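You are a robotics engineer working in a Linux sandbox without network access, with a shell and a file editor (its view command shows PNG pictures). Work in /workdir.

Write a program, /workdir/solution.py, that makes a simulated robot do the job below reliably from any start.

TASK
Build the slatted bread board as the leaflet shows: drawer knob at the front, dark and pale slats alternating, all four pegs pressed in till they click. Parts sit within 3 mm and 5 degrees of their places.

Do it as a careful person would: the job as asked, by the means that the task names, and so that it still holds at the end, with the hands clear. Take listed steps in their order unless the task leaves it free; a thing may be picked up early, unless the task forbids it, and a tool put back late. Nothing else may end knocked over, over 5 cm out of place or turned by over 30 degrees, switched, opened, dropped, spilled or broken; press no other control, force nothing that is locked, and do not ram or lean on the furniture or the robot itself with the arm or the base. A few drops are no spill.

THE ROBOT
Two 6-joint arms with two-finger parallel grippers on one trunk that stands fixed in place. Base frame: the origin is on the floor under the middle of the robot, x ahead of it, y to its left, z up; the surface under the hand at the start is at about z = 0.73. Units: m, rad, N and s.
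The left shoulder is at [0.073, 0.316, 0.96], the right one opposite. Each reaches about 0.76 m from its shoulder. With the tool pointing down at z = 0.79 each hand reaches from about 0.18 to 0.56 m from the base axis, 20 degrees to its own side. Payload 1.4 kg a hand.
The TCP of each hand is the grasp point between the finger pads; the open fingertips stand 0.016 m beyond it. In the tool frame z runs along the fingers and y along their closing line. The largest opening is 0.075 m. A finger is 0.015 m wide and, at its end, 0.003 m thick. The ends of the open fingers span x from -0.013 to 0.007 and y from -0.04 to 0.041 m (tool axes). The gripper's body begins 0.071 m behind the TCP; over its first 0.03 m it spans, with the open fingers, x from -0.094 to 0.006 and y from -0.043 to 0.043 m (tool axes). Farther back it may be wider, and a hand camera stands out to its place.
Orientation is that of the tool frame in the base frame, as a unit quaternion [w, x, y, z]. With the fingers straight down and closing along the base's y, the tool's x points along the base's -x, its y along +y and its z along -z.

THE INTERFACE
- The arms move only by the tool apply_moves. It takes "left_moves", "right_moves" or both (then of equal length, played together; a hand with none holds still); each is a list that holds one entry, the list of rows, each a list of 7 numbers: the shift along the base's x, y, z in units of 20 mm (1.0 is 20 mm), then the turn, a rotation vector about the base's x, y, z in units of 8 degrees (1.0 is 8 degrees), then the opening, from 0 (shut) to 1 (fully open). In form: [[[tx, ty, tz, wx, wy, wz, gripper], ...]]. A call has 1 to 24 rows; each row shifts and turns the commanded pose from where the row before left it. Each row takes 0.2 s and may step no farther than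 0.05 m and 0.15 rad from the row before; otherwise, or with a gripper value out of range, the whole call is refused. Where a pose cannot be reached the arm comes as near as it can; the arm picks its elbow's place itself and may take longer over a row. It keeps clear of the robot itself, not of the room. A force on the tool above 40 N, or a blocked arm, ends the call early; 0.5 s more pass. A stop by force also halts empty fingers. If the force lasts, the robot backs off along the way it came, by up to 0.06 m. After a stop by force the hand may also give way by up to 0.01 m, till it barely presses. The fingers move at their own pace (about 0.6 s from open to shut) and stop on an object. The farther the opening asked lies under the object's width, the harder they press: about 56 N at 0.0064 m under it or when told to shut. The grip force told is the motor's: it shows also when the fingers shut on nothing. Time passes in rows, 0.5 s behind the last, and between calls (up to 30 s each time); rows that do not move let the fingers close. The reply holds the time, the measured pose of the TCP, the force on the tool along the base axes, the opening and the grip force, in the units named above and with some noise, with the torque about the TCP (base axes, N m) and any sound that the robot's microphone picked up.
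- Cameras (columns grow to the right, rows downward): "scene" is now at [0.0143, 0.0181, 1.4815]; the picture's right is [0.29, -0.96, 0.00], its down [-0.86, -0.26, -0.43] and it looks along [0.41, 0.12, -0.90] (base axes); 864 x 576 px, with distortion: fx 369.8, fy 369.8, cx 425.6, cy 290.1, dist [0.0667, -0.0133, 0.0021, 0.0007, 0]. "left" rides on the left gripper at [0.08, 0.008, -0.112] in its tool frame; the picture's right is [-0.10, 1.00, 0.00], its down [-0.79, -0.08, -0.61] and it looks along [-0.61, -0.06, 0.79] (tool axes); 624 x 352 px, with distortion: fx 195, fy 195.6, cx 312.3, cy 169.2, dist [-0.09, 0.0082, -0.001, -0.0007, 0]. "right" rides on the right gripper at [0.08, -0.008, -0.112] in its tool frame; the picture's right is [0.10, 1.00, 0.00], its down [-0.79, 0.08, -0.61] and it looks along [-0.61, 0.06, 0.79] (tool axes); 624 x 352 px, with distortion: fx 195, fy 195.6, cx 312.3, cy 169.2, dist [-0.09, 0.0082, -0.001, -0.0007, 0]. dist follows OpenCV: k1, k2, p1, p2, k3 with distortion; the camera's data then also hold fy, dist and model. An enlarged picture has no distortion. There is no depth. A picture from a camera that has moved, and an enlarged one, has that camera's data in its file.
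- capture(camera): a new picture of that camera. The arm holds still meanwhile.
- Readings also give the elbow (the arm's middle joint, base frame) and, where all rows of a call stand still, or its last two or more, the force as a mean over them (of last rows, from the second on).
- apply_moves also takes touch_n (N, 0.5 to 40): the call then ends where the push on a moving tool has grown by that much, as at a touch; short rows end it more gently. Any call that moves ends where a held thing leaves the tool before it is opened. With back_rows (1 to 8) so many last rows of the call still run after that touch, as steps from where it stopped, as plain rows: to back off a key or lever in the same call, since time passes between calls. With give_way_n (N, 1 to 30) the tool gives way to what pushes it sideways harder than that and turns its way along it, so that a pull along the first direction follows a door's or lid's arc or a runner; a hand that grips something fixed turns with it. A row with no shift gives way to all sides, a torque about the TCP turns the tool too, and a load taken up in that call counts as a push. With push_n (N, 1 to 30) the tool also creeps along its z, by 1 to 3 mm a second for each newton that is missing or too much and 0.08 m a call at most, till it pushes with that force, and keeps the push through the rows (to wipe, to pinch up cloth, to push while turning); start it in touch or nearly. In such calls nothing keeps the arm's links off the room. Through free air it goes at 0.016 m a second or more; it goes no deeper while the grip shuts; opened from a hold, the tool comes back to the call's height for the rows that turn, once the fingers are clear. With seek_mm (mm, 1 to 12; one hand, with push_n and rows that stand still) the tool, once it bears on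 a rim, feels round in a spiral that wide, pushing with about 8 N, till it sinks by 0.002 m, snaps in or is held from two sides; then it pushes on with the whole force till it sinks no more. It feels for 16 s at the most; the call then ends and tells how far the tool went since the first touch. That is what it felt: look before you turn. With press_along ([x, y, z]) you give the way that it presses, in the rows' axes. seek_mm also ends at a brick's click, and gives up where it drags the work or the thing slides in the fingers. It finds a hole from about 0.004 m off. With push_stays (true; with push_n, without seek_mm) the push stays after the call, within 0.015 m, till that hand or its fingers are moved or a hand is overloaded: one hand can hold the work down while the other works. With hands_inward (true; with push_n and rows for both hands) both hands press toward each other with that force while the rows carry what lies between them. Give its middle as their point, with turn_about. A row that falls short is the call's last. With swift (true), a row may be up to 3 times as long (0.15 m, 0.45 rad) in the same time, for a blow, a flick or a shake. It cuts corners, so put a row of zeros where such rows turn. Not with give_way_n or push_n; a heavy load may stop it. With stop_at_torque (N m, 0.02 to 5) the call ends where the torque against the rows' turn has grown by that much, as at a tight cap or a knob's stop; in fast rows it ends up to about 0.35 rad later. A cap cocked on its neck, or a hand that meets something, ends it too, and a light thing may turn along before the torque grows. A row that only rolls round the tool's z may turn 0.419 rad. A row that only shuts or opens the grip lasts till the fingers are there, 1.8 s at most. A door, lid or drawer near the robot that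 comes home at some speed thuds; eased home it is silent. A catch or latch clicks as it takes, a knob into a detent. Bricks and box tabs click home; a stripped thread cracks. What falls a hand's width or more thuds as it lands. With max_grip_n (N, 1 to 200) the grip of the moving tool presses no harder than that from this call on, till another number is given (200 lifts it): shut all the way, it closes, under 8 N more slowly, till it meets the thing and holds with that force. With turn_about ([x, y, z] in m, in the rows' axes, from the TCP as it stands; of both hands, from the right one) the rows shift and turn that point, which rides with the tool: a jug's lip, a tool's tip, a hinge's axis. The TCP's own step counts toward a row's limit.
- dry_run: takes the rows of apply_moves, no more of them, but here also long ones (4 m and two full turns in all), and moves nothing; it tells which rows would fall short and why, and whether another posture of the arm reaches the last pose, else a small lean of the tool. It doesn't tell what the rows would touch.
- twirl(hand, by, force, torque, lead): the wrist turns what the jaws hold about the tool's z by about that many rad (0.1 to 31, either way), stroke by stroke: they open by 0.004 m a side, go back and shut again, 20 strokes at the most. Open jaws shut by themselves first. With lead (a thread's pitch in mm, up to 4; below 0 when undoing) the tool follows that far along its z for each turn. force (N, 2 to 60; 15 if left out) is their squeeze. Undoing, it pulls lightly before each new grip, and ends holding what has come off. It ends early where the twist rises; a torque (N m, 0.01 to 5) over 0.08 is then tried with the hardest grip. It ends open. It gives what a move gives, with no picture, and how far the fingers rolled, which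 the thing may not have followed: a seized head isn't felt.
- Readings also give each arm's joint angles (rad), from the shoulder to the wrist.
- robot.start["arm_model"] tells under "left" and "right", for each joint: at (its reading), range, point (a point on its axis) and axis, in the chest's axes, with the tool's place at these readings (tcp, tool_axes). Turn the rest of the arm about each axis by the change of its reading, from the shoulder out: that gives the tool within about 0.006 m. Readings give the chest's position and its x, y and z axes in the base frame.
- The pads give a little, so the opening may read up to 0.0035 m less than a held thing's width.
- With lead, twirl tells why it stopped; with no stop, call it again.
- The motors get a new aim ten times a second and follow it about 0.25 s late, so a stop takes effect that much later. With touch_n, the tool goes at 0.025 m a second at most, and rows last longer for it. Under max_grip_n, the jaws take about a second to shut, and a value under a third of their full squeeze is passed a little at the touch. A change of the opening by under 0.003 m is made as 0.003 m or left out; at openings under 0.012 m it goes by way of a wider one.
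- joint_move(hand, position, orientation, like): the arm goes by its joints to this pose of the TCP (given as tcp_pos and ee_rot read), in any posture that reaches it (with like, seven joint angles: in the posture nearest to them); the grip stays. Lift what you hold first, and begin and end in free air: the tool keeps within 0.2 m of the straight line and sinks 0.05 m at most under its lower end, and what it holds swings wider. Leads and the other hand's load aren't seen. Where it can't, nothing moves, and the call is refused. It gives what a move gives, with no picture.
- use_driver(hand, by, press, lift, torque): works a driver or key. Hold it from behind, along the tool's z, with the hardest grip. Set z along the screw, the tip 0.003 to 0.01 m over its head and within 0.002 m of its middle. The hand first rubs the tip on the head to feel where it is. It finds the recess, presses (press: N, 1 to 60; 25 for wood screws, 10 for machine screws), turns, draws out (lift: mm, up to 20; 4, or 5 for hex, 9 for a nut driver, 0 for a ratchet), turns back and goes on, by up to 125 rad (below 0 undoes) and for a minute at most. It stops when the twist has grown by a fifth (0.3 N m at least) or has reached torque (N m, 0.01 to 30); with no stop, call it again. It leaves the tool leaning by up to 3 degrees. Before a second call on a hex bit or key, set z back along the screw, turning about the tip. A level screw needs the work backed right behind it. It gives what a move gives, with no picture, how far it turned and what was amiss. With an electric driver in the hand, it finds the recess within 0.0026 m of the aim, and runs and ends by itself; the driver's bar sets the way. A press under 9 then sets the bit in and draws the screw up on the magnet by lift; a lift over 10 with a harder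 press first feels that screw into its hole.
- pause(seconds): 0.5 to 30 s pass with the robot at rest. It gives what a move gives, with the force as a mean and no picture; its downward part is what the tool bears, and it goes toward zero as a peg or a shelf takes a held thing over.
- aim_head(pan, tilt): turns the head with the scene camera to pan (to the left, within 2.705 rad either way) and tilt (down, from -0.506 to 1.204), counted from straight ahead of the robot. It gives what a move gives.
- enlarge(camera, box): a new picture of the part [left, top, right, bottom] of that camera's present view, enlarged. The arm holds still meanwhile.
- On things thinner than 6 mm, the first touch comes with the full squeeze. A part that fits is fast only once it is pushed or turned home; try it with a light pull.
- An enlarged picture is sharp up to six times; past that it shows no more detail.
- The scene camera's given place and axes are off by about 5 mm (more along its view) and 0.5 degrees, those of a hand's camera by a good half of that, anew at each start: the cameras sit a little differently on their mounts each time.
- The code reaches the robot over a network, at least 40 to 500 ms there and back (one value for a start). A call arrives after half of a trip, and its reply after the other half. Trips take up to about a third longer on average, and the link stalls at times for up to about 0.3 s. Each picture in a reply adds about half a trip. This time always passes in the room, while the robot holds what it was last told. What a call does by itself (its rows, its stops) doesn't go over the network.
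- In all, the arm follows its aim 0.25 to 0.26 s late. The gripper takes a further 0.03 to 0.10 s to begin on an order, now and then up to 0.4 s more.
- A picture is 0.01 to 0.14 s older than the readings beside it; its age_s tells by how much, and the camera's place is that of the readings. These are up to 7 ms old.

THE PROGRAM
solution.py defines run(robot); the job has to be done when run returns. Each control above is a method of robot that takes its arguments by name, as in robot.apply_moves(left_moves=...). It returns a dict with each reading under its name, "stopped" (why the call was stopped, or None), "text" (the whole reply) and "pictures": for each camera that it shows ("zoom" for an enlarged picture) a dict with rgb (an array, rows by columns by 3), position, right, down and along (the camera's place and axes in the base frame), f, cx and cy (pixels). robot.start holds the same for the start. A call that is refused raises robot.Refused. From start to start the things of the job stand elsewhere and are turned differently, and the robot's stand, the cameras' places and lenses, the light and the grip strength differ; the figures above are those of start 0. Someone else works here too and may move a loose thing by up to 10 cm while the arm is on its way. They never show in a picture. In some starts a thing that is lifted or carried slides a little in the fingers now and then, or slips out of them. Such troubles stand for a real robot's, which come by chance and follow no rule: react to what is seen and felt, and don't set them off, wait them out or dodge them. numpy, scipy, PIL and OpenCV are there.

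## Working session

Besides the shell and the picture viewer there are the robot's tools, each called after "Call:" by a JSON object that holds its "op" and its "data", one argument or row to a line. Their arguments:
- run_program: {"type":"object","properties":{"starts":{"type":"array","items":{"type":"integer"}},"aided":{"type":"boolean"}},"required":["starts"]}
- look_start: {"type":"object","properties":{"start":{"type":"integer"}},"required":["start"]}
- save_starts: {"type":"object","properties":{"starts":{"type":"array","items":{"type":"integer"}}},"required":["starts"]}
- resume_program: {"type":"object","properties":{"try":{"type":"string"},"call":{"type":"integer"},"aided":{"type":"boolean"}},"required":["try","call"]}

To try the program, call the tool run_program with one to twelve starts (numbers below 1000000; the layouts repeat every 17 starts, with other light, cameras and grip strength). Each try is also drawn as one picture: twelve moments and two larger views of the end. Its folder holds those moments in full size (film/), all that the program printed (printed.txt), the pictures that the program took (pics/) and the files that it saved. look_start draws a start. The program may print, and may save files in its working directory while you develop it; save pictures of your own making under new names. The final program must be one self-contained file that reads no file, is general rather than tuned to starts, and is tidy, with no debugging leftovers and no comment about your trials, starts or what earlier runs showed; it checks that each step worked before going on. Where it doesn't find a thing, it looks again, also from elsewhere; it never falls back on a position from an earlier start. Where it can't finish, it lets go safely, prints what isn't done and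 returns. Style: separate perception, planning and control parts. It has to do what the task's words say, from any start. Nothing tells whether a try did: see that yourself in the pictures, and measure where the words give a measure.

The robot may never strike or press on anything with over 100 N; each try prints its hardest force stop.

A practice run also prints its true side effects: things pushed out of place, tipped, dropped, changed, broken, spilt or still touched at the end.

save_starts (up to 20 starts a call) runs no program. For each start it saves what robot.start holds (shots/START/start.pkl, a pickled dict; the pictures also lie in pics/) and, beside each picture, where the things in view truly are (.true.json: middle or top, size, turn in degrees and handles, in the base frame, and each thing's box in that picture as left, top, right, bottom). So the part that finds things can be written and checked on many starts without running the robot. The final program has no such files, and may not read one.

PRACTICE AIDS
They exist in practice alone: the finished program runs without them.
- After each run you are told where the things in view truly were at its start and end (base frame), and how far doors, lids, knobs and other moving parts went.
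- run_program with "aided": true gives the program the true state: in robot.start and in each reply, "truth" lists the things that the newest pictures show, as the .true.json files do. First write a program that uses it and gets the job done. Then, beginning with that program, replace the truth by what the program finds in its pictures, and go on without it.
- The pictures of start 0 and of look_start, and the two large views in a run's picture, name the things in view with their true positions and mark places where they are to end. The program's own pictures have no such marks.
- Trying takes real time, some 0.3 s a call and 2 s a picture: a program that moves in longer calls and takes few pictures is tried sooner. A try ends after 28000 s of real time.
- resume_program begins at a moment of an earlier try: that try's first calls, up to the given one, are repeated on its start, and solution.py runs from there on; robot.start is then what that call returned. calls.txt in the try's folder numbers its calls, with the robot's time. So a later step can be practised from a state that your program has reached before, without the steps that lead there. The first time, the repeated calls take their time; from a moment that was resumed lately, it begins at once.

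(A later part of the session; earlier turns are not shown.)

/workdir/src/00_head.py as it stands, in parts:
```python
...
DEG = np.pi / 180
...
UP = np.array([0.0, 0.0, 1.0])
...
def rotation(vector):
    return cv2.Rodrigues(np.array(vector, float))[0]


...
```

```bash
cd /workdir && cat src/55_eyes.py; cat dev/tail.py dev/snaplib.py
```

```text
# ---------------------------------------------------------------------------
# Perception: taking pictures and keeping the table's model in step with them
# ---------------------------------------------------------------------------

WIDE_VIEW, TIP_VIEW = (60, 0, 564, 283), (222, 100, 402, 201)
FINE = (3 * MM, 1.9 * MM)
PADS = pose((0, 0, 10 * MM))
SLID = spread((1, 0.6, 6), (2, 6, 3))


class Eyes:
    def __init__(self, robot, hands, table):
        self.robot, self.hands, self.table = robot, hands, table
        self.scene, self.lens, self.tiles, self.doubted = None, None, [], []

    def aim_head(self, pan, tilt):
        self.robot.aim_head(pan=pan, tilt=tilt)
        self.lens = self.robot.capture(camera="scene")["pictures"]["scene"]
        self.scene = Frame(camera_pose(self.lens))

    def scene_view(self, low, high):
        """An enlarged picture of a part of the table."""
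        corners = [(x, y, z) for x, y in itertools.product(*zip(low, high)) for z in (TABLE_Z, 0.79)]
        uv = View(self.lens, self.scene).project(np.array(corners))[0]
        size = np.array(self.lens["rgb"].shape[1::-1])
        box = np.r_[np.maximum(uv.min(0) - 4, 0), np.minimum(uv.max(0) + 4, size)]
        picture = self.robot.enlarge(camera="scene", box=box.tolist())["pictures"]["zoom"]
        return View(picture, self.scene)

    def scene_tiles(self):
        low, high = self.table.area
        ys = np.linspace(low[1], high[1], 5)
        return [self.scene_view((low[0], a), (high[0], b)) for a, b in zip(ys, ys[1:])]

    def first_survey(self):
        """Finds the mats, the base between them and the parts, and trues up the scene camera on them."""
        table = self.table
        table.bodies.clear()
        finder = Finder(PlanView([self.scene_view(*table.area)], *table.area), table.bodies)
        if len(finder.find("mat", 2, 0.3)) < 2:
            return False
        table.bound()
        self.tiles = self.scene_tiles()
        finder.plan = PlanView(self.tiles, *table.area)
        if not finder.find("base", 1, 0.45):
            return False
        base, = table.of_kind("base")
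        if np.prod([mat.centre[1] - base.centre[1] for mat in table.of_kind("mat")]) > 0:
            return False
        table.base = base
        self.adjust(5 * MM, *FINE)
        finder.plan = PlanView(self.tiles, *table.area)
        finder.find_kit()
        self.adjust(*FINE)
        table.add_racks()
        finder.racks = table.racks
        for body in filter(finder.unsound, table.of_kind(*RACKED)):
            table.bodies.remove(body)
            finder.find_near(body)
        return True

    def adjust(self, *reaches):
        free = {b: leeway(b, 4, 1.5) for b in self.table.bodies}
        Fit(self.tiles, self.table.bodies, {self.scene: spread(5, 0.5), **free}).refine(*reaches)

    def survey(self):
        """Looks anew for loose things that don't show clearly in their places, or that the
        hands keep missing, and for all that is lost."""
        table, shares = self.table, {}
        for body in table.loose("holder", *GRIPS):
            fit = Fit(self.tiles, table.bodies, {body: leeway(body, 2, 1)}, [body])
            share, count = fit.refine(4 * MM, *FINE).support()
            if (share < 0.62 and count > 3) or body.misses > 1:
                note("gone", body.kind, fit.support(), body.misses, body.centre / MM)
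                fit.undo()
                table.bodies.remove(body)
                shares[body] = share
        before = list(table.bodies)
        decoys = [body for body in shares if body.misses > 1]
        table.lost += [body for body in shares if body.kind in KIT and body not in decoys]
        finder = Finder(PlanView(self.tiles, *table.area), table.bodies, table.racks, decoys)
        for body in table.lost:
            if finder.lacks(body.kind) and not finder.find_near(body, 0.7):
                if shares.get(body, 0) > 0.5 and not body.misses:
                    finder.restore(body)
        finder.find_kit()
        for body, share in shares.items():
            if share > 0.4 and body.misses < 4 and finder.lacks(body.kind):
                finder.restore(body)
        table.lost = [body for body in table.lost if finder.lacks(body.kind) and body not in table.bodies]
        for b in table.bodies:
            if b not in before:
                note("found", b.kind, b.centre / MM, yaw_of(b.T) / DEG, b.T[2, :3] / DEG)

    def search(self, hand):
        """Looks for the missing parts in a picture from a hand's camera."""
        table, view = self.table, self.look(hand)
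        Finder(PlanView([view], *table.area), table.bodies, table.racks).find_kit()

    def view_table(self, whole):
        """New pictures of the board, or of all the table."""
        corners = self.table.base.corners[:, :2]
        self.tiles = (self.scene_tiles() if whole else
                      [self.scene_view(corners.min(0) - 0.03, corners.max(0) + 0.02)])
        return self.follow_board(whole)

    def stray_of(self, part):
        """How far a part of the board is seen to lie from where it is thought to."""
        fit = Fit(self.tiles, self.table.bodies, {part: leeway(part, 3, 1)}, [part])
        share = fit.search(9 * MM, 600).refine(4 * MM, *FINE).support()[0]
        note("check", part.kind, share, fit.strayed()[[0, 1, 5]] / spread(1, 1)[[0, 1, 5]])
        return share

    def follow_board(self, widely):
        """Finds the base again with what is built on it, searching outward from where it was."""
        base, board, bodies = self.table.base, self.table.board(), self.table.bodies
        loose = {b: leeway(b, 2, 0.6) for b in board if b.kind in ("drawer", "keeper")}
        was, best = base.T, (0.0, base.T)
        steps = range(-6, 7) if widely else [0]
        trials = [t for t in itertools.product(steps, steps, steps[::3]) if np.linalg.norm(t) <= 6]
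        for x, y, swing in sorted(trials, key=np.linalg.norm):
            base.put(was @ flat_pose(20 * MM * x, 20 * MM * y, 0, 4 * DEG * swing))
            Fit(self.tiles, bodies, {base: leeway(base, 7, 4)}, board).search(22 * MM, 800).refine(5 * MM)
            fit = Fit(self.tiles, bodies, {base: leeway(base, 7, 4), **loose}, board)
            share, found = fit.refine(5 * MM, *FINE).support()[0], base.T
            fit.undo()
            best = max(best, (share, found), key=lambda pair: pair[0])
            if share > 0.62:
                break
        base.put(best[1] if best[0] > 0.45 else was)
        note("board", best[0], offset(was, base.T) / spread(1, 1))
        return best[0] > 0.45

    def fit(self, hand, view, free, measured=None):
        return Fit([view], self.table.bodies + hand.bodies, free, measured)

    def look(self, hand, box=WIDE_VIEW, without=(), bent=False):
        """Takes a picture and finds the hand's place from what it shows.

        An arm that bears on something is bent: the picture then tells nothing about its joints.
        """
        view = hand.picture(box)
        anchors = [b for b in self.table.bodies if b.trusted and b is not hand.load
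                   and b not in without and view.shows(b.probes).any()]
        doubt = 1.3 * hand.model.doubt(hand.reading) + (spread(2, 0.8) if bent else spread(0.6, 0.1))
        trials = []
        for wider in (doubt, 2.5 * doubt):
            reach = np.clip(5 * wider[:3].max(), 8 * MM, 40 * MM)
            fit = self.fit(hand, view, {hand.frame: wider}, anchors)
            share, count = fit.search(reach, 1200 if reach < 20 * MM else 3000).refine(
                *[8 * MM] * int(reach > 20 * MM), 4 * MM, *FINE).support()
            trials.append((share * (count > 15), wider, hand.frame.local))
            if trials[-1][0] <= 0.55:
                note("look?", share, count, fit.strayed() / spread(1, 1))
            fit.undo()
            if count <= 15 and hand.calibrated:
                return view
            if trials[-1][0] > 0.55:
                break
        share, doubt, found = max(trials, key=lambda trial: trial[0])
        if share < 0.45:
            raise Setback("the %s camera doesn't show what it should" % hand.side)
        hand.frame.local = found
        roots = dict.fromkeys(b.chain()[-1] for b in anchors)
        free = {b: leeway(b, 1.5 if b is self.table.base else 1, 0.3) for b in roots}
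        fit = self.fit(hand, view, {hand.frame: doubt, **free}, anchors).refine(*FINE)
        seen = hand.frame.T
        fit.undo()
        if not bent:
            hand.model.update(hand.reading, seen, fit.covariance[:6, :6])
        hand.frame.local = seen if bent else hand.model.true(hand.reading)
        return view

    def close_box(self, hand, points):
        """The part of a hand camera's picture that holds some points."""
        uv = View(hand.lens, hand.camera).project(points)[0]
        middle, size = (uv.min(0) + uv.max(0)) / 2, np.array(hand.lens["rgb"].shape[1::-1])
        half = np.clip((np.ptp(uv, axis=0) / size).max() + 0.1, 0.4, 0.8) * size / 2
        middle = np.clip(middle, half, size - half)
        return np.r_[middle - half, middle + half].tolist()

    def find_fingers(self, hand):
        """Measures where the hand's camera sits against the open fingertips."""
        view, seen = hand.picture(TIP_VIEW), hand.camera.T
        tips = Frame(hand.frame.T)
        fingers = [Body("finger", f.local, tips, f.shape) for f in hand.fingers.values()]
        fit = Fit([view], self.table.bodies + fingers, {tips: spread(3, 0.02)}, fingers)
        if fit.search(9 * MM, 800).refine(3 * MM, 1.5 * MM, 0.8 * MM).support()[0] < 0.6:
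            return False
        hand.camera.local = inverse(tips.T) @ seen
        return True

    def find_part(self, hand, view, part, doubt, others=()):
        """Fits a part, with what rides on it, to a hand's picture; tells if that bears it out."""
        fit = Fit([view, *others], self.table.bodies + hand.bodies, {part: doubt},
                  [b for b in self.table.bodies if b is part or (b.trusted and part in b.chain())])
        reach = np.clip(3 * doubt[:3].max() + 0.2 * doubt[3:].max(), 6 * MM, 25 * MM)
        quality, nearby = fit.refine(4 * MM, *FINE).quality(part), part.local
        fit.undo()
        farther = fit.search(reach, 800).refine(4 * MM, *FINE).quality(part)
        if farther > quality + 0.05:
            quality = farther
        else:
            part.local = nearby
        note("seen", part.kind, quality, farther, fit.strayed() / spread(1, 1))
        if quality < 0.38:
            fit.undo()
        return quality >= 0.38

    def mind_neighbours(self, hand, view):
        """Makes sure that the loose things near a hand are where they are thought to be."""
        for body in self.table.loose(*GRIPS):
            distance = np.linalg.norm((body.probes - hand.frame.T[:3, 3])[:, :2], axis=1).min()
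            if distance < 0.16 and body not in self.doubted and view.shows(body.probes).any():
                fit = self.fit(hand, view, {body: leeway(body, 1.5, 0.7)}, [body])
                share, count = fit.refine(4 * MM, *FINE).support()
                fit.undo()
                if share < 0.3 and count >= 12:
                    self.doubted.append(body)
                    raise Setback("a %s has been moved" % body.kind)

    def second_view(self, hand):
        """The board and a hand's load from the scene camera, trued up on the board as it is known."""
        board = self.table.board()
        points = np.vstack([self.table.base.corners, hand.load.corners + (0.03, 0, 0)])[:, :2]
        view = self.scene_view(points.min(0) - 0.01, points.max(0) + 0.01)
        view.frame = Frame(self.scene.T)
        fit = Fit([view], self.table.bodies + hand.bodies + [hand.arm()],
                  {view.frame: spread(2, 0.02)}, [body for body in board if body.trusted])
        share = fit.search(7 * MM, 400).refine(*FINE).support()[0]
        note("second", fit.support(), fit.strayed()[:3] / MM)
        return [view] if share > 0.45 else []

    def find_load(self, hand, views, doubt):
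        """Measures how a part lies in the hand; doubt is along it, across it and upward.

        If the pictures bear that out poorly, the part may have slid down or swung between
        the pads. Tells whether they leave it believable that the part is where it is put.
        """
        part, closing = hand.load, hand.frame.T[:3, 1]
        along = unit(np.cross(closing, UP))
        hold = Frame(PADS, hand.frame)
        hold.put(pose(hold.T[:3, 3], np.c_[along, closing, np.cross(along, closing)]))
        part.ride_on(hold)
        before = hold.local
        bodies = self.table.bodies + hand.bodies + [hand.arm()]
        fit = Fit(views, bodies, {hold: doubt}, [part])
        reach = max(2.5 * doubt[:3].max() + 0.2 * doubt[4], 5 * MM)
        share, count = fit.search(reach, 1200).refine(4 * MM, *FINE).support()
        best = hold.local if share > 0.3 else before
        note("held", share, [len(e.uv) for e in fit.edges], offset(before, hold.local) / spread(1, 1))
        if share < 0.7:
            hold.local = before @ pose(UP * -5 * MM)
            fit = Fit(views, bodies, {hold: SLID}, [part]).search(25 * MM, 3000)
            if_slid = fit.refine(8 * MM, 4 * MM, *FINE).support()[0]
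            note("slid?", if_slid, [len(e.uv) for e in fit.edges], offset(before, hold.local) / spread(1, 1))
            if if_slid > max(share + 0.15, share + 16 / max(count, 1), 0.55):
                best, share = hold.local, if_slid
        hold.local = best
        part.ride_on(hand.frame)
        return share > 0.25 or count < 40

    def find_depth(self, peg, views, others=()):
        """Finds how deep a peg stands in its hole; gives the share of its edges that is borne out."""
        trials = []
        for z in np.arange(PEG_Z, RAIL_TOP + 6, 3) * MM:
            peg.local[2, 3] = z
            fit = Fit(views, self.table.bodies + list(others), {peg: spread((0.7, 0.7, 1.2), 0.01)}, [peg])
            share, count = fit.refine(*FINE).support()
            trials.append((share * count / (count + 3), peg.local))
            fit.undo()
        share, best = max(trials, key=lambda trial: trial[0])
        peg.local[2, 3] = best[2, 3]
        note("depth", share, best[:3, 3] / MM)
        return share




# ======================= development only =======================
import pickle, time, traceback
np.set_printoptions(precision=1, suppress=True, linewidth=200)
LIMIT = 5400; _T0 = time.time(); _LOG = []; _NOTES = open("notes.txt", "w"); _CLOCK = [0.0]


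def note(*words):
    text = " ".join("%.2f" % w if isinstance(w, float) else str(np.array(w).ravel()) if isinstance(w, (np.ndarray, list, tuple)) else str(w) for w in words)
    _NOTES.write("%d %.0f %s\n" % (len(_LOG), _CLOCK[0], text)); _NOTES.flush()


class Recorder:
    def __init__(self, robot):
        self.robot, self.start, self.Refused = robot, robot.start, robot.Refused

    def __getattr__(self, name):
        def call(**kw):
            if time.time() - _T0 > LIMIT: raise RuntimeError('dev time limit')
            reply = getattr(self.robot, name)(**kw)
            _LOG.append((name, kw, reply)); _CLOCK[0] = reply.get("time_s", _CLOCK[0])
            if reply.get("stopped"): note("STOP", reply["stopped"][:90])
            if reply.get("heard"): note("SOUND", reply["heard"])
            if "out of reach" in reply["text"]: note("REACH")
            return reply
        return call


def run(robot):
    rec = Recorder(robot); t0 = time.time(); job = None
    try:
        job = Job(rec)
        DEV(job)
    except Exception:
        note(traceback.format_exc()); print(traceback.format_exc()[-200:])
    finally:
        pickle.dump((robot.start, _LOG), open("log.pkl", "wb"))
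        print("done", len(job.done), "clicked", len(job.clicked), "real %.0f" % (time.time() - t0))


def DEV(job):
    if not job.work(): job.give_up()

PATIENCE = 4
from lib import *
import lib,copy,functools
Shape.__deepcopy__=lambda s,memo:s
class Old:
    def __new__(cls,*a): o=object.__new__(cls); o.t=a; return o
class U(pickle.Unpickler):
    def find_class(s,m,n):
        if m=='lib': return lib.__dict__.get(n,Old)
        return super().find_class(m,n)
def lit(v):
    if isinstance(v,(list,tuple)): return [lit(x) for x in v]
    if isinstance(v,View) and v.image is None: v.image=cv2.GaussianBlur(v.rgb.astype(np.float32),(0,0),0.7)
    return v
class Snap: pass
def snaps(run,tag=None,calls=None):
    for k,name,d in U(open(f'/workdir/snaps/{run}.pkl','rb')).load():
        if (tag and name not in tag.split()) or (calls and k not in calls): continue
        s=Snap(); s.__dict__.update(d); s.k,s.tag,s.run=k,name,run
        for v in [s.view,*s.args,*s.tiles]: lit(v)
        for b in s.table.bodies:
            if b.kind in SHAPES: b.shape=SHAPES[b.kind]
        s.eyes=Eyes(None,s.hands,s.table); s.eyes.tiles,s.eyes.scene=s.tiles,s.scene
        s.planner=Planner(s.hands,s.table); s.skills=Skills(s.hands,s.table,s.eyes,s.planner)
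        yield s
def snap(run,tag,k): return next(snaps(run,tag,[k]))
def say(*w): print('  ',*[np.round(x,2) if isinstance(x,(float,np.ndarray,tuple)) else x for x in w])
def label(im,t): cv2.putText(im,t,(5,18),0,0.5,(0,0,0),3); cv2.putText(im,t,(5,18),0,0.5,(0,255,255),1); return im
R10=['010_start%d'%s for s in (1,3,6,7,8,9,11,14,15,16)]
R11=['011_start%d'%s for s in (17,18,19,21,22,23,25,29,30,31,33)]
NAME={v:k for k,v in KIND.items()}
@functools.lru_cache(2)
def truths(run):
    f=f'/workdir/snaps/{run}.truth'
    if not os.path.exists(f):
        S,L=pickle.load(open(f'/workdir/runs/{run}/log.pkl','rb'))
        pickle.dump([r.get('truth',[]) for r in [S]+[x[2] for x in L]],open(f,'wb'))
    return pickle.load(open(f,'rb'))
def true_base(run,k):
    T=truths(run)
    for j in sorted(range(len(T)),key=lambda j:(j>k)*1000+abs(j-k)):
        for t in T[j]:
            if 'base' in t['name']: return t
def true_centre(s,part):
    """true centre of the like thing nearest to part, in the model's room frame (anchored on the base)"""
    B=true_base(s.run,s.k); b=s.table.base.T
    yaw=yaw_of(b); dy=(B['yaw']*DEG-yaw+np.pi/2)%np.pi-np.pi/2
    dy=0 if abs(dy)<1.2*DEG else dy
    M=flat_pose(*b[:2,3],TABLE_Z,-dy)@inverse(flat_pose(*B['centre'][:2],TABLE_Z,0))
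    c=[(carry(M,t['centre']),t) for t in truths(s.run)[s.k] if t['name']==NAME[part.kind]]
    return min(c,key=lambda x:np.linalg.norm(x[0]-part.centre),default=(None,None))
def error(s,part):
    c,t=true_centre(s,part)
    if c is None: return None
    R=part.T[:3,:3] if part.kind!='peg' else np.eye(3)
    return np.r_[(part.centre-c)@R/MM,np.degrees(np.arccos(np.clip(part.T[2,2],-1,1)))-t['tilt']]
```

```bash
cd /workdir && ls snaps | grep 012; for s in 34 35 36 37 38 39 41 43 44 45 47 50; do echo "== $s"; grep -E "SETBACK|STOP|REACH" runs/012_start$s/notes.txt | cut -c1-110 | tr '\n' ';' | cut -c1-1100; echo; done
```

```text
012_start34.pkl
012_start35.pkl
012_start36.pkl
== 34
62 101 STOP stopped in row 12 (left hand): the held thing left the tool; the commanded pose is now the;62 101 SETBACK the rail slipped out of the fingers;106 164 STOP stopped in row 2 (left hand): the force on the tool passed its limit at 41 N (the readings;106 164 SETBACK stopped in row 2 (left hand): the force on the tool passed its limit at 41 N (the readings are;108 167 REACH;129 197 STOP stopped in row 2 (left hand): the force on the tool passed its limit at 42 N (the readings;129 197 SETBACK stopped in row 2 (left hand): the force on the tool passed its limit at 42 N (the readings are;131 200 REACH;158 241 SETBACK a part isn't in its place;229 342 SETBACK a part isn't in its place;

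== 35
82 113 SETBACK the base doesn't slide;105 145 STOP stopped in row 2 (left hand): the force on the tool passed its limit at 45 N (the readings;105 145 SETBACK stopped in row 2 (left hand): the force on the tool passed its limit at 45 N (the readings are;351 492 SETBACK something holds the left hand back;358 504 STOP stopped in row 5 (left hand): the force on the tool changed by as much as was asked; the c;616 853 REACH;616 853 SETBACK a pose was out of reach;660 906 SETBACK a part isn't in its place;678 928 SETBACK a part isn't in its place;709 971 SETBACK a part isn't in its place;733 1002 SETBACK something holds the left hand back;745 1019 STOP stopped in row 3 (left hand): the force on the tool passed its limit at 58 N (the readings;745 1019 SETBACK stopped in row 3 (left hand): the force on the tool passed its limit at 58 N (the readings ar;758 1038 SETBACK something holds the left hand back;771 1059 SETBACK something holds the left hand back;

== 36
352 560 REACH;352 560 SETBACK a pose was out of reach;354 562 REACH;512 814 REACH;512 814 SETBACK a pose was out of reach;515 819 REACH;515 819 SETBACK a pose was out of reach;523 840 REACH;523 840 SETBACK a pose was out of reach;531 860 REACH;531 860 SETBACK a pose was out of reach;

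== 37
190 252 SETBACK a part isn't in its place;572 721 SETBACK something holds the left hand back;581 728 SETBACK the holder isn't where it was;590 736 SETBACK the holder isn't where it was;599 745 SETBACK the holder isn't where it was;

== 38
155 201 SETBACK a part isn't in its place;201 261 REACH;201 261 SETBACK a pose was out of reach;203 263 REACH;239 317 SETBACK the dark isn't where it was;261 349 SETBACK a part isn't in its place;353 475 SETBACK a part isn't in its place;467 629 SETBACK a part isn't in its place;488 655 SETBACK a part isn't in its place;508 680 SETBACK a part isn't in its place;591 788 SETBACK a part isn't in its place;613 817 SETBACK a part isn't in its place;

== 39
271 415 SETBACK a part isn't in its place;567 843 SETBACK the right camera doesn't show what it should;645 961 SETBACK a peg didn't click;654 974 SETBACK the right camera doesn't show what it should;666 991 SETBACK the right camera doesn't show what it should;689 1028 SETBACK a peg didn't click;

== 41
34 60 SETBACK the left camera doesn't show what it should;

== 43
94 130 STOP stopped in row 6 (left hand): the held thing left the tool; the commanded pose is now the ;94 130 SETBACK the back slipped out of the fingers;185 252 SETBACK something holds the right hand back;192 263 STOP stopped in row 5 (right hand): the force on the tool changed by as much as was asked; the ;524 716 SETBACK something holds the left hand back;532 724 SETBACK the left camera doesn't show what it should;554 756 SETBACK a peg has been moved;589 800 SETBACK the keeper isn't where it was;606 820 SETBACK the left camera doesn't show what it should;613 827 SETBACK the left camera doesn't show what it should;

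== 44
101 148 SETBACK a part isn't in its place;158 220 SETBACK a part isn't in its place;273 368 SETBACK something holds the left hand back;275 371 REACH;278 377 SETBACK something holds the left hand back;305 413 SETBACK a part isn't in its place;383 516 SETBACK the dark didn't go in;

== 45

== 47
193 318 SETBACK a part isn't in its place;214 348 SETBACK a part isn't in its place;314 507 SETBACK the dark didn't go in;342 553 SETBACK a part isn't in its place;361 581 SETBACK a part isn't in its place;379 608 SETBACK a part isn't in its place;

== 50
571 848 REACH;571 848 SETBACK a pose was out of reach;573 850 REACH;
```

```bash
cd /workdir && cat dev/t37.py dev/t61.py dev/t53.py dev/t38.py dev/pics.py dev/snap.py
```

```text
# full overlay of the model before (yellow) find_load
from snaplib import *
import sys
run=sys.argv[1]; tag=sys.argv[2]; sc=float(sys.argv[3]); nc=int(sys.argv[4]); calls=list(map(int,sys.argv[5:])); ims=[]; last=None
for s in snaps(run,tag,calls):
    if s.k==last: continue
    last=s.k
    hand=next((a for a in s.args if isinstance(a,Hand)),None) or next(h for h in s.hands if s.view.frame is h.camera)
    ims.append(label(wire(s.view,s.table.bodies+hand.bodies,sc),str(s.k)))
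cv2.imwrite('../tmp/a.png',grid(ims,nc))
from snaplib import *
ims=[]
for a in sys.argv[3:]:
    run,k,*tag=a.split(':'); s=next(snaps(run if '_' in run else sys.argv[1]+'_start'+run,tag[0] if tag else None,[int(k)]))
    hand=next(h for h in s.hands if s.view.frame is h.camera)
    ims.append(label(wire(s.view,s.table.bodies+hand.bodies,float(sys.argv[2])),a))
cv2.imwrite('../tmp/a.png',grid(ims,2))
# truth of named things relative to the base (base frame: x right, y back)
from lib import *
run,name=sys.argv[1:3]; calls=[]
for a in sys.argv[3:]: calls+=list(range(int(a.split('-')[0]),int(a.split('-')[-1])+1))
S,L=pickle.load(open(f'/workdir/runs/{run}/log.pkl','rb')); B=None
for k,r in enumerate([S]+[x[2] for x in L]):
    for t in r.get('truth',[]):
        if 'base' in t['name']: B=t
    if k in calls:
        yaw=(B['yaw']+90+90)%180-180; R=rotation(UP*yaw*DEG)
        out=[]
        for t in r.get('truth',[]):
            if name in t['name']:
                p=(np.array(t['centre'])-np.r_[B['centre'][:2],0.73])@R*1e3
                if name=='base': p=np.array(t['centre'])*1e3
                if name=='base' or np.abs(p[:2]).max()<float(os.environ.get('R',140)): out.append('(%.0f %.0f %.0f) y%.0f t%d'%(*p,(t['yaw']-(yaw if name!='base' else 0)+90)%180-90,t['tilt']))
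        print(k,L[k-1][0][:5],*out,r.get('heard') or '',r.get('stopped') or '')
from lib import *
run,side=sys.argv[1:3]; a,b=map(int,sys.argv[3:5])
start,L=pickle.load(open(f'/workdir/runs/{run}/log.pkl','rb'))
for k in range(a,b+1):
    n,kw,r=L[k-1]
    if side+'_width' in r and n!='enlarge': print(k,n,len(kw.get(side+'_moves',[[]])[0]),round(r['time_s'],1),np.array(r[side+'_tcp_pos'])*1e3,'w',r[side+'_width'],'g',r[side+'_finger_force'],'F',r[side+'_wrist_force'],'T',r[side+'_torque'],r['stopped'] or '', 'REACH' if 'reach' in r['text'] else '')
# usage: pics.py run out ncols scale call1 call2 ... (nearest picture at or before that call count)
import sys,pickle,cv2,numpy as np
run,out,nc,sc=sys.argv[1],sys.argv[2],int(sys.argv[3]),float(sys.argv[4])
start,L=pickle.load(open(f'/workdir/runs/{run}/log.pkl','rb'))
ims=[]
want=[]
for a in sys.argv[5:]:
    if '-' in a: x,y=map(int,a.split('-')); want+=[k for k in range(x,min(y,len(L))+1) if L[k-1][2].get('pictures')]
    else:
        k=int(a)
        while not L[k-1][2].get('pictures'): k-=1
        want.append(k)
for k in want:
    p=list(L[k-1][2]['pictures'].values())[0]
    im=cv2.resize(p['rgb'][:,:,::-1],None,fx=sc,fy=sc,interpolation=cv2.INTER_AREA if sc<1 else cv2.INTER_CUBIC)
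    cv2.putText(im,str(k),(5,20),0,0.7,(0,255,255),2); ims.append(im)
h=max(i.shape[0] for i in ims); w=max(i.shape[1] for i in ims)
ims=[np.pad(i,((0,h-i.shape[0]),(0,w-i.shape[1]),(0,0))) for i in ims]
while len(ims)%nc: ims.append(np.zeros_like(ims[0]))
cv2.imwrite(out,np.vstack([np.hstack(ims[i:i+nc]) for i in range(0,len(ims),nc)]))
# snapshots of the whole job just before chosen methods of a logged run (replayed with the run's own code)
import os,sys,pickle,copy,types
os.environ.setdefault('OMP_NUM_THREADS','1'); os.environ.setdefault('OPENBLAS_NUM_THREADS','1')
run=sys.argv[1]
src=open(f'/workdir/runs/{run}/solution.py').read()
body,tail=src.split('# ======================= development only')
lib=types.ModuleType('lib'); sys.modules['lib']=lib
exec(compile(body,'run','exec'),lib.__dict__)
for line in tail.split('\n'):
    if line.startswith(('PATIENCE','del STEPS')): exec(line,lib.__dict__)
class Stop(BaseException): pass
class Replay:
    Refused=KeyError
    def __init__(s): s.start,s.L=pickle.load(open(f'/workdir/runs/{run}/log.pkl','rb')); s.k=0
    def __getattr__(s,name):
        if name.startswith('__'): raise AttributeError(name)
        def call(**kw):
            if s.k>=len(s.L): raise Stop()
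            n,_,r=s.L[s.k]; s.k+=1
            if n!=name: print('diverged at',s.k,n,name); raise Stop()
            return r
        return call
    def __deepcopy__(s,memo): return None
lib.Shape.__deepcopy__=lambda s,memo:s
def view_copy(s,memo):
    v=lib.View.__new__(lib.View); v.__dict__.update(s.__dict__); v.frame=copy.deepcopy(s.frame,memo); v.image=None; return v
lib.View.__deepcopy__=view_copy
def hand_copy(s,memo):
    v=lib.Hand.__new__(lib.Hand); memo[id(s)]=v
    for k,x in s.__dict__.items(): v.__dict__[k]=x if k=='lens' else None if k in('robot','reply') else copy.deepcopy(x,memo)
    return v
lib.Hand.__deepcopy__=hand_copy
r=Replay(); job=lib.Job(r); out=[]
def hook(cls,name):
    f=getattr(cls,name)
    def g(self,*a,**k):
        e=job.eyes
        out.append((r.k,name,copy.deepcopy(dict(table=job.table,hands=job.hands,tiles=e.tiles,scene=e.scene,done=job.done,checked=job.checked,args=a,kw=k,view=getattr(job,'last',None)))))
        return f(self,*a,**k)
    setattr(cls,name,g)
pic=lib.Hand.picture
def picture(s,*a,**k): job.last=pic(s,*a,**k); return job.last
lib.Hand.picture=picture
for cls,names in ((lib.Eyes,'find_part find_load find_depth survey follow_board mind_neighbours'),(lib.Planner,'goal_for move_for route'),(lib.Skills,'way_in pass_gate is_below grip let_go')):
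    for n in names.split():
        if hasattr(cls,n): hook(cls,n)
try:
    if not job.work(): job.give_up()
except Stop: pass
pickle.dump(out,open(f'/workdir/snaps/{run}.pkl','wb')); print(run,len(out),r.k,len(r.L))
```

```bash
cd /workdir && for s in 35 36 37 38 39 41 43 44 45 50; do echo "== $s"; awk '/MOVE back right peg/{f=1} f' runs/012_start$s/notes.txt | grep -E "MOVE|peck|SETBACK" | sed -e 's/MOVE/\nM/' -e 's/  */ /g' | cut -c1-120 | awk '{if($0~/^[0-9]+ [0-9]+ $/){printf "\n%s",$1} else if($3=="peck"){$2="";$3="";printf "\n     %s",$0} else printf " %s",$0}' | sed -e 's/hole//' -e 's/\[ /[/g'; echo; done | head -150
```

```text
== 35

489 M back right peg left 0.64 0 False w 16.00 p 25.00
     509   [0. 0. 0.]  [0.5 -1.3] peg [-0.7 0. ] 0.42 ray [5. -4.8]
517 M back left peg left 0.00 0 False w 16.00 p 15.00
     540   [0. 0. 0.]  [1.4 -0.3] peg [-2.5 -0.9] 2.49 ray [5.7 0.6]
548 M front right peg left 0.00 0 False w 16.00 p 15.00
     568   [0. 0. 0.]  [-2.2 1.1] peg [0.3 -0.5] -0.53 ray [3.4 -4.7]
576 M front left peg left 9.87 0 True w 16.00 p 95.00
590 M front left peg left 4.25 0 False w 16.00 p 50.00
     611   [0. 0. 0.]  [0.6 0.4] peg [0.9 0.7] -0.49 ray [7.1 5.4] 616 853 SETBACK a pose was out of reach 660 906 SETBACK a part isn't in its place 678 928 SETBACK a part isn't in its place 709 971 SETBACK a part isn't in its place
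727 M front left peg left 4.57 0 False w 16.00 p 50.00 733 1002 SETBACK something holds the left hand back
740 M front left peg left 6.55 0 False w 16.00 p 50.00 745 1019 SETBACK stopped in row 3 (left hand): the force on the tool passed its limit at 58 N (the readings are from aft
752 M front left peg left 8.25 0 False w 16.00 p 60.00 758 1038 SETBACK something holds the left hand back
765 M front left peg left 8.25 0 False w 16.00 p 55.00 771 1059 SETBACK something holds the left hand back
== 36

451 M back right peg left 1.98 0 False w 16.00 p 30.00
     471   [0. 0. 0.]  [-0.8 -3.3] peg [-0.9 0.5] 0.68 ray [5.4 -5.1]
480 M back left peg left 0.04 0 False w 16.00 p 15.00
     501   [0. 0. 0.]  [-0.4 -1.6] peg [-2.9 -0.2] 2.72 ray [5.9 -0.4]
508 M front right peg left 6.47 0 False w 16.00 p 50.00 512 814 SETBACK a pose was out of reach 515 819 SETBACK a pose was out of reach
522 M front right peg left 9.03 0 False w 16.00 p 50.00 523 840 SETBACK a pose was out of reach
530 M front right peg left 11.02 0 False w 16.00 p 50.00 531 860 SETBACK a pose was out of reach
537 M front right peg left 11.82 0 True w 8.00 p 95.00
550 M front right peg left 4.25 0 False w 16.00 p 50.00
     574   [0. 0. 0.]  [1.6 -2. ] peg [-0.5 -0.6] -0.29 ray [-7.2 -5.5]
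583 M front left peg left 9.54 0 True w 16.00 p 85.00
598 M front left peg left 4.25 0 False w 16.00 p 50.00
     621   [0. 0. 0.]  [-1.5 1.5] peg [0.8 -0.8] -0.38 ray [2.7 -8.7]
== 37

428 M back right peg left 1.44 0 False w 16.00 p 30.00
     453   [0. 0. 0.]  [-0.6 -4.7] peg [0.1 -0.6] -0.36 ray [5.3 -4.9]
462 M back left peg left 0.00 0 False w 16.00 p 15.00
     486   [0. 0. 0.]  [1.7 -3.2] peg [-1.5 -0.5] 1.53 ray [5.1 2.6]
495 M front right peg left 0.37 0 False w 16.00 p 20.00
     520   [0. 0. 0.]  [-0.3 -0.4] peg [0.6 0.9] 0.98 ray [-3.4 -5.3]
529 M front left peg left 0.05 0 False w 16.00 p 15.00
     551   [0. 0. 0.]  [-2.5 0. ] peg [-2.1 0.5] 2.14 ray [5.6 -1.5]
     558   [0. 0. 0.]  [-0.3 -0.3] peg [-3.2 1.2] 3.30 ray [5.5 -1.4]
     566   [1.6 0. 0. ]  [2.2 -0.6] peg [-4.1 1.2] 4.36 ray [5.3 -1.3] 572 721 SETBACK something holds the left hand back 581 728 SETBACK the holder isn't where it was 590 736 SETBACK the holder isn't where it was 599 745 SETBACK the holder isn't where it was
== 38

648 M back right peg left 0.15 0 False w 16.00 p 15.00
     672   [0. 0. 0.]  [-0.3 -0.8] peg [-1.3 1. ] 1.52 ray [4.1 -4.2]
680 M back left peg left 0.00 0 False w 16.00 p 15.00
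     704   [0. 0. 0.]  [-0.4 -0.9] peg [-1.8 -0. ] 1.72 ray [5.6 -1.4]
713 M front right peg left 0.00 0 False w 16.00 p 15.00
     736   [0. 0. 0.]  [-0.1 -0.2] peg [0.5 -0. ] -0.29 ray [3.4 -4.7]
742 M front left peg left 0.18 0 False w 16.00 p 15.00
     765   [0. 0. 0.]  [0.8 -0.1] peg [-0.3 0.2] 0.29 ray [5.8 0.5]
     771   [0. 0. 0.]  [1. -0.1] peg [-0.6 -0. ] 0.62 ray [5.9 0.5]
== 39

419 M back right peg left 1.72 0 False w 16.00 p 30.00
     453   [0. 0. 0.]  [-1.7 0.6] peg [0.4 -0.6] -0.51 ray [5.5 -4.7]
462 M back left peg left 0.00 0 False w 16.00 p 15.00
     482   [0. 0. 0.]  [1.1 -4.2] peg [-4.3 -1.7] 4.46 ray [5.5 1.9]
491 M front right peg left 0.23 0 False w 16.00 p 15.00
     511   [0. 0. 0.]  [-0.7 -0.1] peg [-1.7 1.5] 2.13 ray [5.1 -2.1]
518 M front left peg left 10.01 0 True w 16.00 p 95.00
532 M front left peg left 4.25 0 False w 16.00 p 50.00
     555   [0. 0. 0.]  [0.6 0.9] peg [1.2 -0.4] -0.35 ray [3.1 -8.3] 567 843 SETBACK the right camera doesn't show what it should 645 961 SETBACK a peg didn't click 654 974 SETBACK the right camera doesn't show what it should 666 991 SETBACK the right camera doesn't show what it should 689 1028 SETBACK a peg didn't click
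== 41

450 M back right peg left 0.26 0 False w 16.00 p 20.00
     471   [0. 0. 0.]  [-1.1 1.6] peg [1. -1.3] -1.42 ray [3.9 -5. ]
480 M back left peg left 0.00 0 False w 16.00 p 15.00
     501   [0. 0. 0.]  [-0.3 -2.2] peg [-2.3 0.6] 2.31 ray [5.8 -1.3]
509 M front right peg left 11.57 0 True w 8.00 p 85.00
522 M front right peg left 4.25 0 False w 16.00 p 50.00
     545   [0. 0. 0.]  [2.2 -1.5] peg [-0.3 -0.4] -0.19 ray [-5.9 -6.9]
554 M front left peg left 10.53 0 True w 16.00 p 105.00
569 M front left peg left 4.25 0 False w 16.00 p 50.00
     590   [0. 0. 0.]  [0.5 0.7] peg [0.6 0.7] -0.36 ray [5.9 6.9]
== 43

440 M back right peg left 0.57 0 False w 16.00 p 25.00
     463   [0. 0. 0.]  [-2.2 -1.7] peg [-0.5 -0.1] 0.29 ray [4.8 -4.7]
472 M back left peg left 0.00 0 False w 16.00 p 15.00
     495   [0. 0. 0.]  [-1. -0.6] peg [-7.2 1.1] 6.87 ray [5.7 -1.5]
     509   [0. 0. 0.]  [-1.8 -1.8] peg [-5.8 2. ] 5.81 ray [5.7 -1.6]
     518   [0. 0. 0.]  [0. 0.7] peg [-5.4 1.9] 5.86 ray [5.3 -1.4] 524 716 SETBACK something holds the left hand back 532 724 SETBACK the left camera doesn't show what it should
552 M back left peg left 0.00 0 False w 16.00 p 15.00 554 756 SETBACK a peg has been moved
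560 M back left peg left 0.00 0 False w 16.00 p 15.00
     582   [0. 0. 0.]  [0.4 -5.6] peg [-7.5 2.3] 7.12 ray [5.7 0.5] 589 800 SETBACK the keeper isn't where it was 606 820 SETBACK the left camera doesn't show what it should 613 827 SETBACK the left camera doesn't show what it should
== 44

568 M back right peg left 1.40 0 False w 16.00 p 30.00
     588   [0. 0. 0.]  [-3.2 -1.5] peg [-1.4 0.9] 1.23 ray [5.3 -5. ]
597 M back left peg left 11.35 0 True w 8.00 p 75.00
611 M back left peg left 4.25 0 False w 16.00 p 50.00
     631   [0. 0. 0.]  [0.5 0.4] peg [-0.3 0.2] 0.03 ray [6.1 6.7]
638 M front right peg left 11.86 0 True w 8.00 p 75.00
651 M front right peg left 4.25 0 False w 16.00 p 50.00
     675   [0. 0. 0.]  [1.9 0. ] peg [0.1 -0.5] -0.10 ray [-7. -5.5]
682 M front left peg left 11.38 0 True w 16.00 p 55.00
696 M front left peg left 4.25 0 False w 16.00 p 50.00
     721   [0. 0. 0.]  [-0.2 0.3] peg [0. -1.1] -0.43 ray [-3.4 -8.3]
== 45

377 M back right peg right 0.84 0 False w 16.00 p 25.00
     399   [0. 0. 0.]  [-2.8 0.7] peg [-0. 2.2] -1.67 ray [2.2 6.6]
408 M back left peg left 0.36 0 False w 16.00 p 20.00
     429   [0. 0. 0.]  [-0.2 -2.9] peg [-1. 0.1] 0.84 ray [5.8 -2.7]
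438 M front right peg left 0.46 0 False w 16.00 p 20.00
     459   [0. 0. 0.]  [-0.7 0.5] peg [1.3 1.2] 1.59 ray [-4.6 -4.5]
     467   [0. 0. 0.]  [-0.7 -0.4] peg [0.8 0.2] 0.59 ray [-4.5 -4.5]
474 M front left peg left 10.56 0 True w 8.00 p 85.00
487 M front left peg left 4.25 0 False w 16.00 p 50.00
     509   [0. 0. 0.]  [-1.8 -0.6] peg [-2.2 1.1] 1.01 ray [7.5 -4.9]
== 50

383 M back right peg left 11.91 0 True w 8.00 p 85.00
396 M back right peg left 4.25 0 False w 16.00 p 50.00
     432   [0. 0. 0.]  [-1. -1.6] peg [-1.7 0.1] 0.56 ray [7.9 4.4]
441 M back left peg left 10.53 0 True w 16.00 p 65.00
455 M back left peg left 4.36 0 False w 16.00 p 50.00
     478   [0. 0. 0.]  [2.8 -0.9] peg [-1.8 -1.4] 0.87 ray [3.3 8.3]
487 M front right peg left 10.33 0 True w 16.00 p 105.00
501 M front right peg right 4.25 0 False w 16.00 p 50.00
     523   [0. 0. 0.]  [-4.8 0.7] peg [1.7 2.1] -1.07 ray [5.3 7.4]
532 M front left peg left 9.71 0 True w 16.00 p 85.00
547 M front left peg left 4.25 0 False w 16.00 p 50.00
     570   [0. 0. 0.]  [-1.8 2. ] peg [1.2 1.3] -0.75 ray [7. 5.6] 571 848 SETBACK a pose was out of reach
590 M front left peg left 0.00 0 False w 16.00 p 15.00
     614   [0. 0. 0.]  [-0.1 0.3] peg [0.7 -0.9] -1.05 ray [1.8 -5.5]
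```

```bash
cd /workdir/dev && awk '$1>=484 && $1<=526' ../runs/012_start43/notes.txt | cut -c1-150 | sed 's/  */ /g'; python - <<'E'
from lib import *
run='012_start43'
S,L=pickle.load(open(f'/workdir/runs/{run}/log.pkl','rb')); B=None
for k,r in enumerate([S]+[x[2] for x in L]):
    for t in r.get('truth',[]):
        if 'base' in t['name']: B=t
    if 484<=k<=526:
        yaw=(B['yaw']+90+90)%180-180; R=rotation(UP*yaw*DEG); out=[]
        for t in r.get('truth',[]):
            p=(np.array(t['centre'])-np.r_[B['centre'][:2],0.73])@R*1e3
            if ('peg' in t['name'] and np.hypot(p[0]+88,p[1]-98)<30) or ('keeper' in t['name'] and p[0]<0):
                out.append('%s (%.1f %.1f %.1f) y%.1f t%s'%(t['name'][:8],*p,(t['yaw']-yaw+90)%180-90,t['tilt']))
        print(k,L[k-1][0][:5],len(L[k-1][1].get('left_moves',[[]])[0]),*out,r.get('left_wrist_force',''),r.get('left_width',''))
E
```

```text
484 671 second [ 0.9 1404. ] [-0.5 -0.9 0. ]
484 671 seen keeper 0.90 0.90 [ 0.2 -0.7 -0. -0. 0. -0.1]
484 671 held 0.84 [26 29] [-0.5 0.2 -0. 0.3 0.3 0.1]
487 674 seen base 0.82 0.83 [-0.1 0.5 0. 0. -0. 0.1]
488 674 second [ 0.9 1403. ] [-0.4 -1.3 0.3]
488 674 seen keeper 0.69 0.69 [ 0.4 0.5 -0. -0. -0. 0.2]
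488 674 held 0.86 [63 28] [ 0.2 -0.1 0.2 0.2 -0.2 0. ]
489 677 aimed [ 0.4 0.5 -0.1]
490 681 felt [ 0.5 -0.8 20. ]
491 681 gate 23.20 [ 0.7 -1.8 20.4]
494 683 seen base 0.95 0.95 [ 3.1 -0. -0. 0. -0. 0. ]
495 683 second [ 0.9 1382. ] [ 2.7 -0.9 0.1]
495 683 seen keeper 0.94 0.96 [-2.5 -0.7 -0. -0. -0. -0.3]
495 683 held 0.86 [54 25] [ 2. -0.2 -1.9 -0.3 -4. -0. ]
495 683 peck [0. 0. 0.] hole [-1. -0.6] peg [-7.2 1.1] 6.87 ray [ 5.7 -1.5]
498 687 seen base 0.87 0.88 [-2.1 -0.7 0. 0. 0. -0.2]
499 687 second [ 0.9 1383. ] [ 0.4 -0.5 -0.3]
499 687 seen keeper 0.87 0.87 [ 1.9 -0.4 0. -0. 0. -0.1]
499 687 held 0.84 [27 35] [-1.4 0.3 1.4 0.5 4. 0. ]
502 691 seen base 0.93 0.93 [-0.2 0.4 -0. -0. -0. 0. ]
503 691 second [ 0.9 1380. ] [ 0.3 -0.9 -0.1]
503 691 seen keeper 0.84 0.84 [ 0.6 0.4 -0. -0. -0. 0. ]
503 691 held 0.92 [64 34] [-0.5 -0.1 0.8 -0.1 -0.2 -0. ]
504 693 aimed [0.3 0.1 1.1]
505 698 felt [-0.7 0.5 19.4]
506 698 gate 23.50 [-0.5 0.7 18.8]
508 699 seen base 0.98 0.98 [ 3.1 0.2 -0. 0. -0. 0.1]
509 699 second [ 0.9 1386. ] [ 3.3 -0.7 -0.2]
509 699 seen keeper 0.91 0.91 [-3.2 -1.1 -0. -0. -0. 0.1]
509 699 held 0.88 [54 24] [ 2.2 -0.3 -2. -0.3 -3.6 -0. ]
509 699 peck [0. 0. 0.] hole [-1.8 -1.8] peg [-5.8 2. ] 5.81 ray [ 5.7 -1.6]
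513 705 felt [-0.2 -0. 18.4]
514 705 gate 14.00 [ 1.5 1. 21.2]
517 708 seen base 0.97 0.97 [-0.7 -0.2 -0. -0. -0. -0. ]
518 708 second [ 0.9 1395. ] [ 2.7 -0.5 -0.3]
518 708 seen keeper 1.00 1.00 [ 1.7 2.5 0. 0. -0. -0.1]
518 708 held 0.62 [53 28] [ 2.4 -0.4 -2.2 -0.5 -3. 0. ]
518 708 slid? 0.78 [53 26] [ 3.2 -0.4 -3.6 -0.7 -4. 0.2]
518 708 peck [0. 0. 0.] hole [0. 0.7] peg [-5.4 1.9] 5.86 ray [ 5.3 -1.4]
522 714 felt [13.5 -3.4 15.8]
523 714 gate 14.00 [17.1 -2.7 18.9]
524 716 SETBACK something holds the left hand back
484 enlar 0 keeper s (-87.0 1.0 52.0) y0.0 t0 locking  (-89.0 90.0 103.0) y-1.0 t13  
485 apply 3 keeper s (-87.0 1.0 52.0) y0.0 t0 locking  (-88.0 90.0 93.0) y-1.0 t13 [-2.6, 1.4, 0.0] 0.0145
486 apply 1 keeper s (-87.0 1.0 52.0) y0.0 t0 locking  (-89.0 89.0 91.0) y0.0 t14 [3.4, -0.7, -0.5] 0.0145
487 enlar 0 keeper s (-87.0 1.0 52.0) y0.0 t0 locking  (-89.0 89.0 91.0) y0.0 t14  
488 enlar 0 keeper s (-87.0 1.0 52.0) y0.0 t0 locking  (-89.0 89.0 91.0) y0.0 t14  
489 apply 1 keeper s (-87.0 1.0 52.0) y0.0 t0 locking  (-87.0 92.0 90.0) y0.0 t14 [-4.4, 0.2, -0.3] 0.0145
490 apply 18 keeper s (-87.0 0.0 52.0) y-1.0 t0 locking  (-86.0 98.0 82.0) y0.0 t0 [-4.1, 1.6, -0.3] 0.0145
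491 enlar 0 keeper s (-87.0 0.0 52.0) y-1.0 t0 locking  (-86.0 98.0 82.0) y0.0 t0  
492 apply 1 keeper s (-87.0 0.0 52.0) y-1.0 t0 locking  (-86.0 98.0 82.0) y0.0 t0 [-1.2, 0.0, -0.5] 0.0145
493 apply 1 keeper s (-87.0 0.0 52.0) y-1.0 t0 locking  (-87.0 99.0 82.0) y0.0 t0 [-0.4, -1.0, 0.2] 0.0145
494 enlar 0 keeper s (-87.0 0.0 52.0) y-1.0 t0 locking  (-87.0 99.0 82.0) y0.0 t0  
495 enlar 0 keeper s (-87.0 0.0 52.0) y-1.0 t0 locking  (-87.0 99.0 82.0) y0.0 t0  
496 apply 5 keeper s (-87.0 0.0 52.0) y0.0 t0 locking  (-87.0 98.0 104.0) y0.0 t0 [-0.8, 0.3, -1.1] 0.0145
497 apply 3 keeper s (-87.0 0.0 52.0) y0.0 t0 locking  (-96.0 95.0 106.0) y0.0 t14 [-1.0, -0.4, 0.4] 0.0145
498 enlar 0 keeper s (-87.0 0.0 52.0) y0.0 t0 locking  (-96.0 95.0 106.0) y0.0 t14  
499 enlar 0 keeper s (-87.0 0.0 52.0) y0.0 t0 locking  (-96.0 95.0 106.0) y0.0 t14  
500 apply 3 keeper s (-87.0 0.0 52.0) y0.0 t0 locking  (-93.0 95.0 92.0) y0.0 t14 [2.9, -0.4, -0.4] 0.0145
501 apply 1 keeper s (-87.0 0.0 52.0) y0.0 t0 locking  (-93.0 96.0 93.0) y0.0 t14 [0.1, -0.5, 0.2] 0.0145
502 enlar 0 keeper s (-87.0 0.0 52.0) y0.0 t0 locking  (-93.0 96.0 93.0) y0.0 t14  
503 enlar 0 keeper s (-87.0 0.0 52.0) y0.0 t0 locking  (-93.0 96.0 93.0) y0.0 t14  
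504 apply 1 keeper s (-87.0 0.0 52.0) y0.0 t0 locking  (-92.0 98.0 91.0) y0.0 t14 [1.3, -0.1, 0.8] 0.0145
505 apply 19 keeper s (-87.0 -1.0 52.0) y0.0 t0 locking  (-87.0 96.0 80.0) y-1.0 t1 [2.5, -0.8, -0.7] 0.0145
506 enlar 0 keeper s (-87.0 -1.0 52.0) y0.0 t0 locking  (-87.0 96.0 80.0) y-1.0 t1  
507 apply 1 keeper s (-87.0 -1.0 52.0) y0.0 t0 locking  (-87.0 97.0 82.0) y0.0 t1 [-0.8, 0.0, -1.0] 0.0145
508 enlar 0 keeper s (-87.0 -1.0 52.0) y0.0 t0 locking  (-87.0 97.0 82.0) y0.0 t1  
509 enlar 0 keeper s (-87.0 -1.0 52.0) y0.0 t0 locking  (-87.0 97.0 82.0) y0.0 t1  
510 apply 2 keeper s (-87.0 1.0 52.0) y0.0 t0 locking  (-86.0 100.0 79.0) y0.0 t3 [-2.3, 0.7, -0.3] 0.0145
511 apply 1 keeper s (-87.0 1.0 52.0) y0.0 t0 locking  (-85.0 101.0 79.0) y0.0 t4 [-2.4, 2.4, 1.1] 0.0145
512 apply 1 keeper s (-87.0 1.0 52.0) y0.0 t0 locking  (-85.0 101.0 79.0) y0.0 t4 [-2.4, 1.0, 1.7] 0.0145
513 apply 6 keeper s (-87.0 1.0 52.0) y-1.0 t0 locking  (-85.0 101.0 79.0) y0.0 t3 [-1.5, 2.1, 21.3] 0.0145
514 enlar 0 keeper s (-87.0 1.0 52.0) y-1.0 t0 locking  (-85.0 101.0 79.0) y0.0 t3  
515 apply 3 keeper s (-87.0 1.0 52.0) y-1.0 t0 locking  (-85.0 101.0 79.0) y0.0 t4 [-3.7, 1.7, 2.0] 0.0145
516 apply 1 keeper s (-87.0 1.0 52.0) y-1.0 t0 locking  (-85.0 101.0 79.0) y0.0 t4 [0.8, -0.5, 4.3] 0.0145
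517 enlar 0 keeper s (-87.0 1.0 52.0) y-1.0 t0 locking  (-85.0 101.0 79.0) y0.0 t4  
518 enlar 0 keeper s (-87.0 1.0 52.0) y-1.0 t0 locking  (-85.0 101.0 79.0) y0.0 t4  
519 apply 2 keeper s (-87.0 1.0 52.0) y-1.0 t0 locking  (-85.0 102.0 79.0) y0.0 t6 [-3.0, 1.1, 8.0] 0.0145
520 apply 1 keeper s (-87.0 2.0 52.0) y-1.0 t0 locking  (-85.0 102.0 79.0) y0.0 t6 [-2.4, 0.3, 11.0] 0.0145
521 apply 1 keeper s (-87.0 2.0 52.0) y-1.0 t0 locking  (-85.0 103.0 79.0) y0.0 t6 [2.6, 0.5, 14.5] 0.0145
522 apply 6 keeper s (-87.0 3.0 57.0) y-1.0 t2 locking  (-83.0 109.0 78.0) y0.0 t20 [0.3, 0.8, 22.1] 0.0145
523 enlar 0 keeper s (-87.0 3.0 57.0) y-1.0 t2 locking  (-83.0 109.0 77.0) y0.0 t20  
524 apply 3 keeper s (-89.0 2.0 63.0) y-2.0 t5 locking  (-84.0 108.0 78.0) y0.0 t22 [-2.8, 1.3, 4.1] 0.0145
525 apply 1 keeper s (-89.0 2.0 61.0) y-1.0 t5 locking  (-84.0 108.0 77.0) y0.0 t22 [-1.5, 1.3, 6.7] 0.0145
526 apply 4 keeper s (-72.0 -7.0 95.0) y7.0 t21 locking  (-87.0 98.0 102.0) y-1.0 t25 [-0.9, -0.7, -1.0] 0.0145
```

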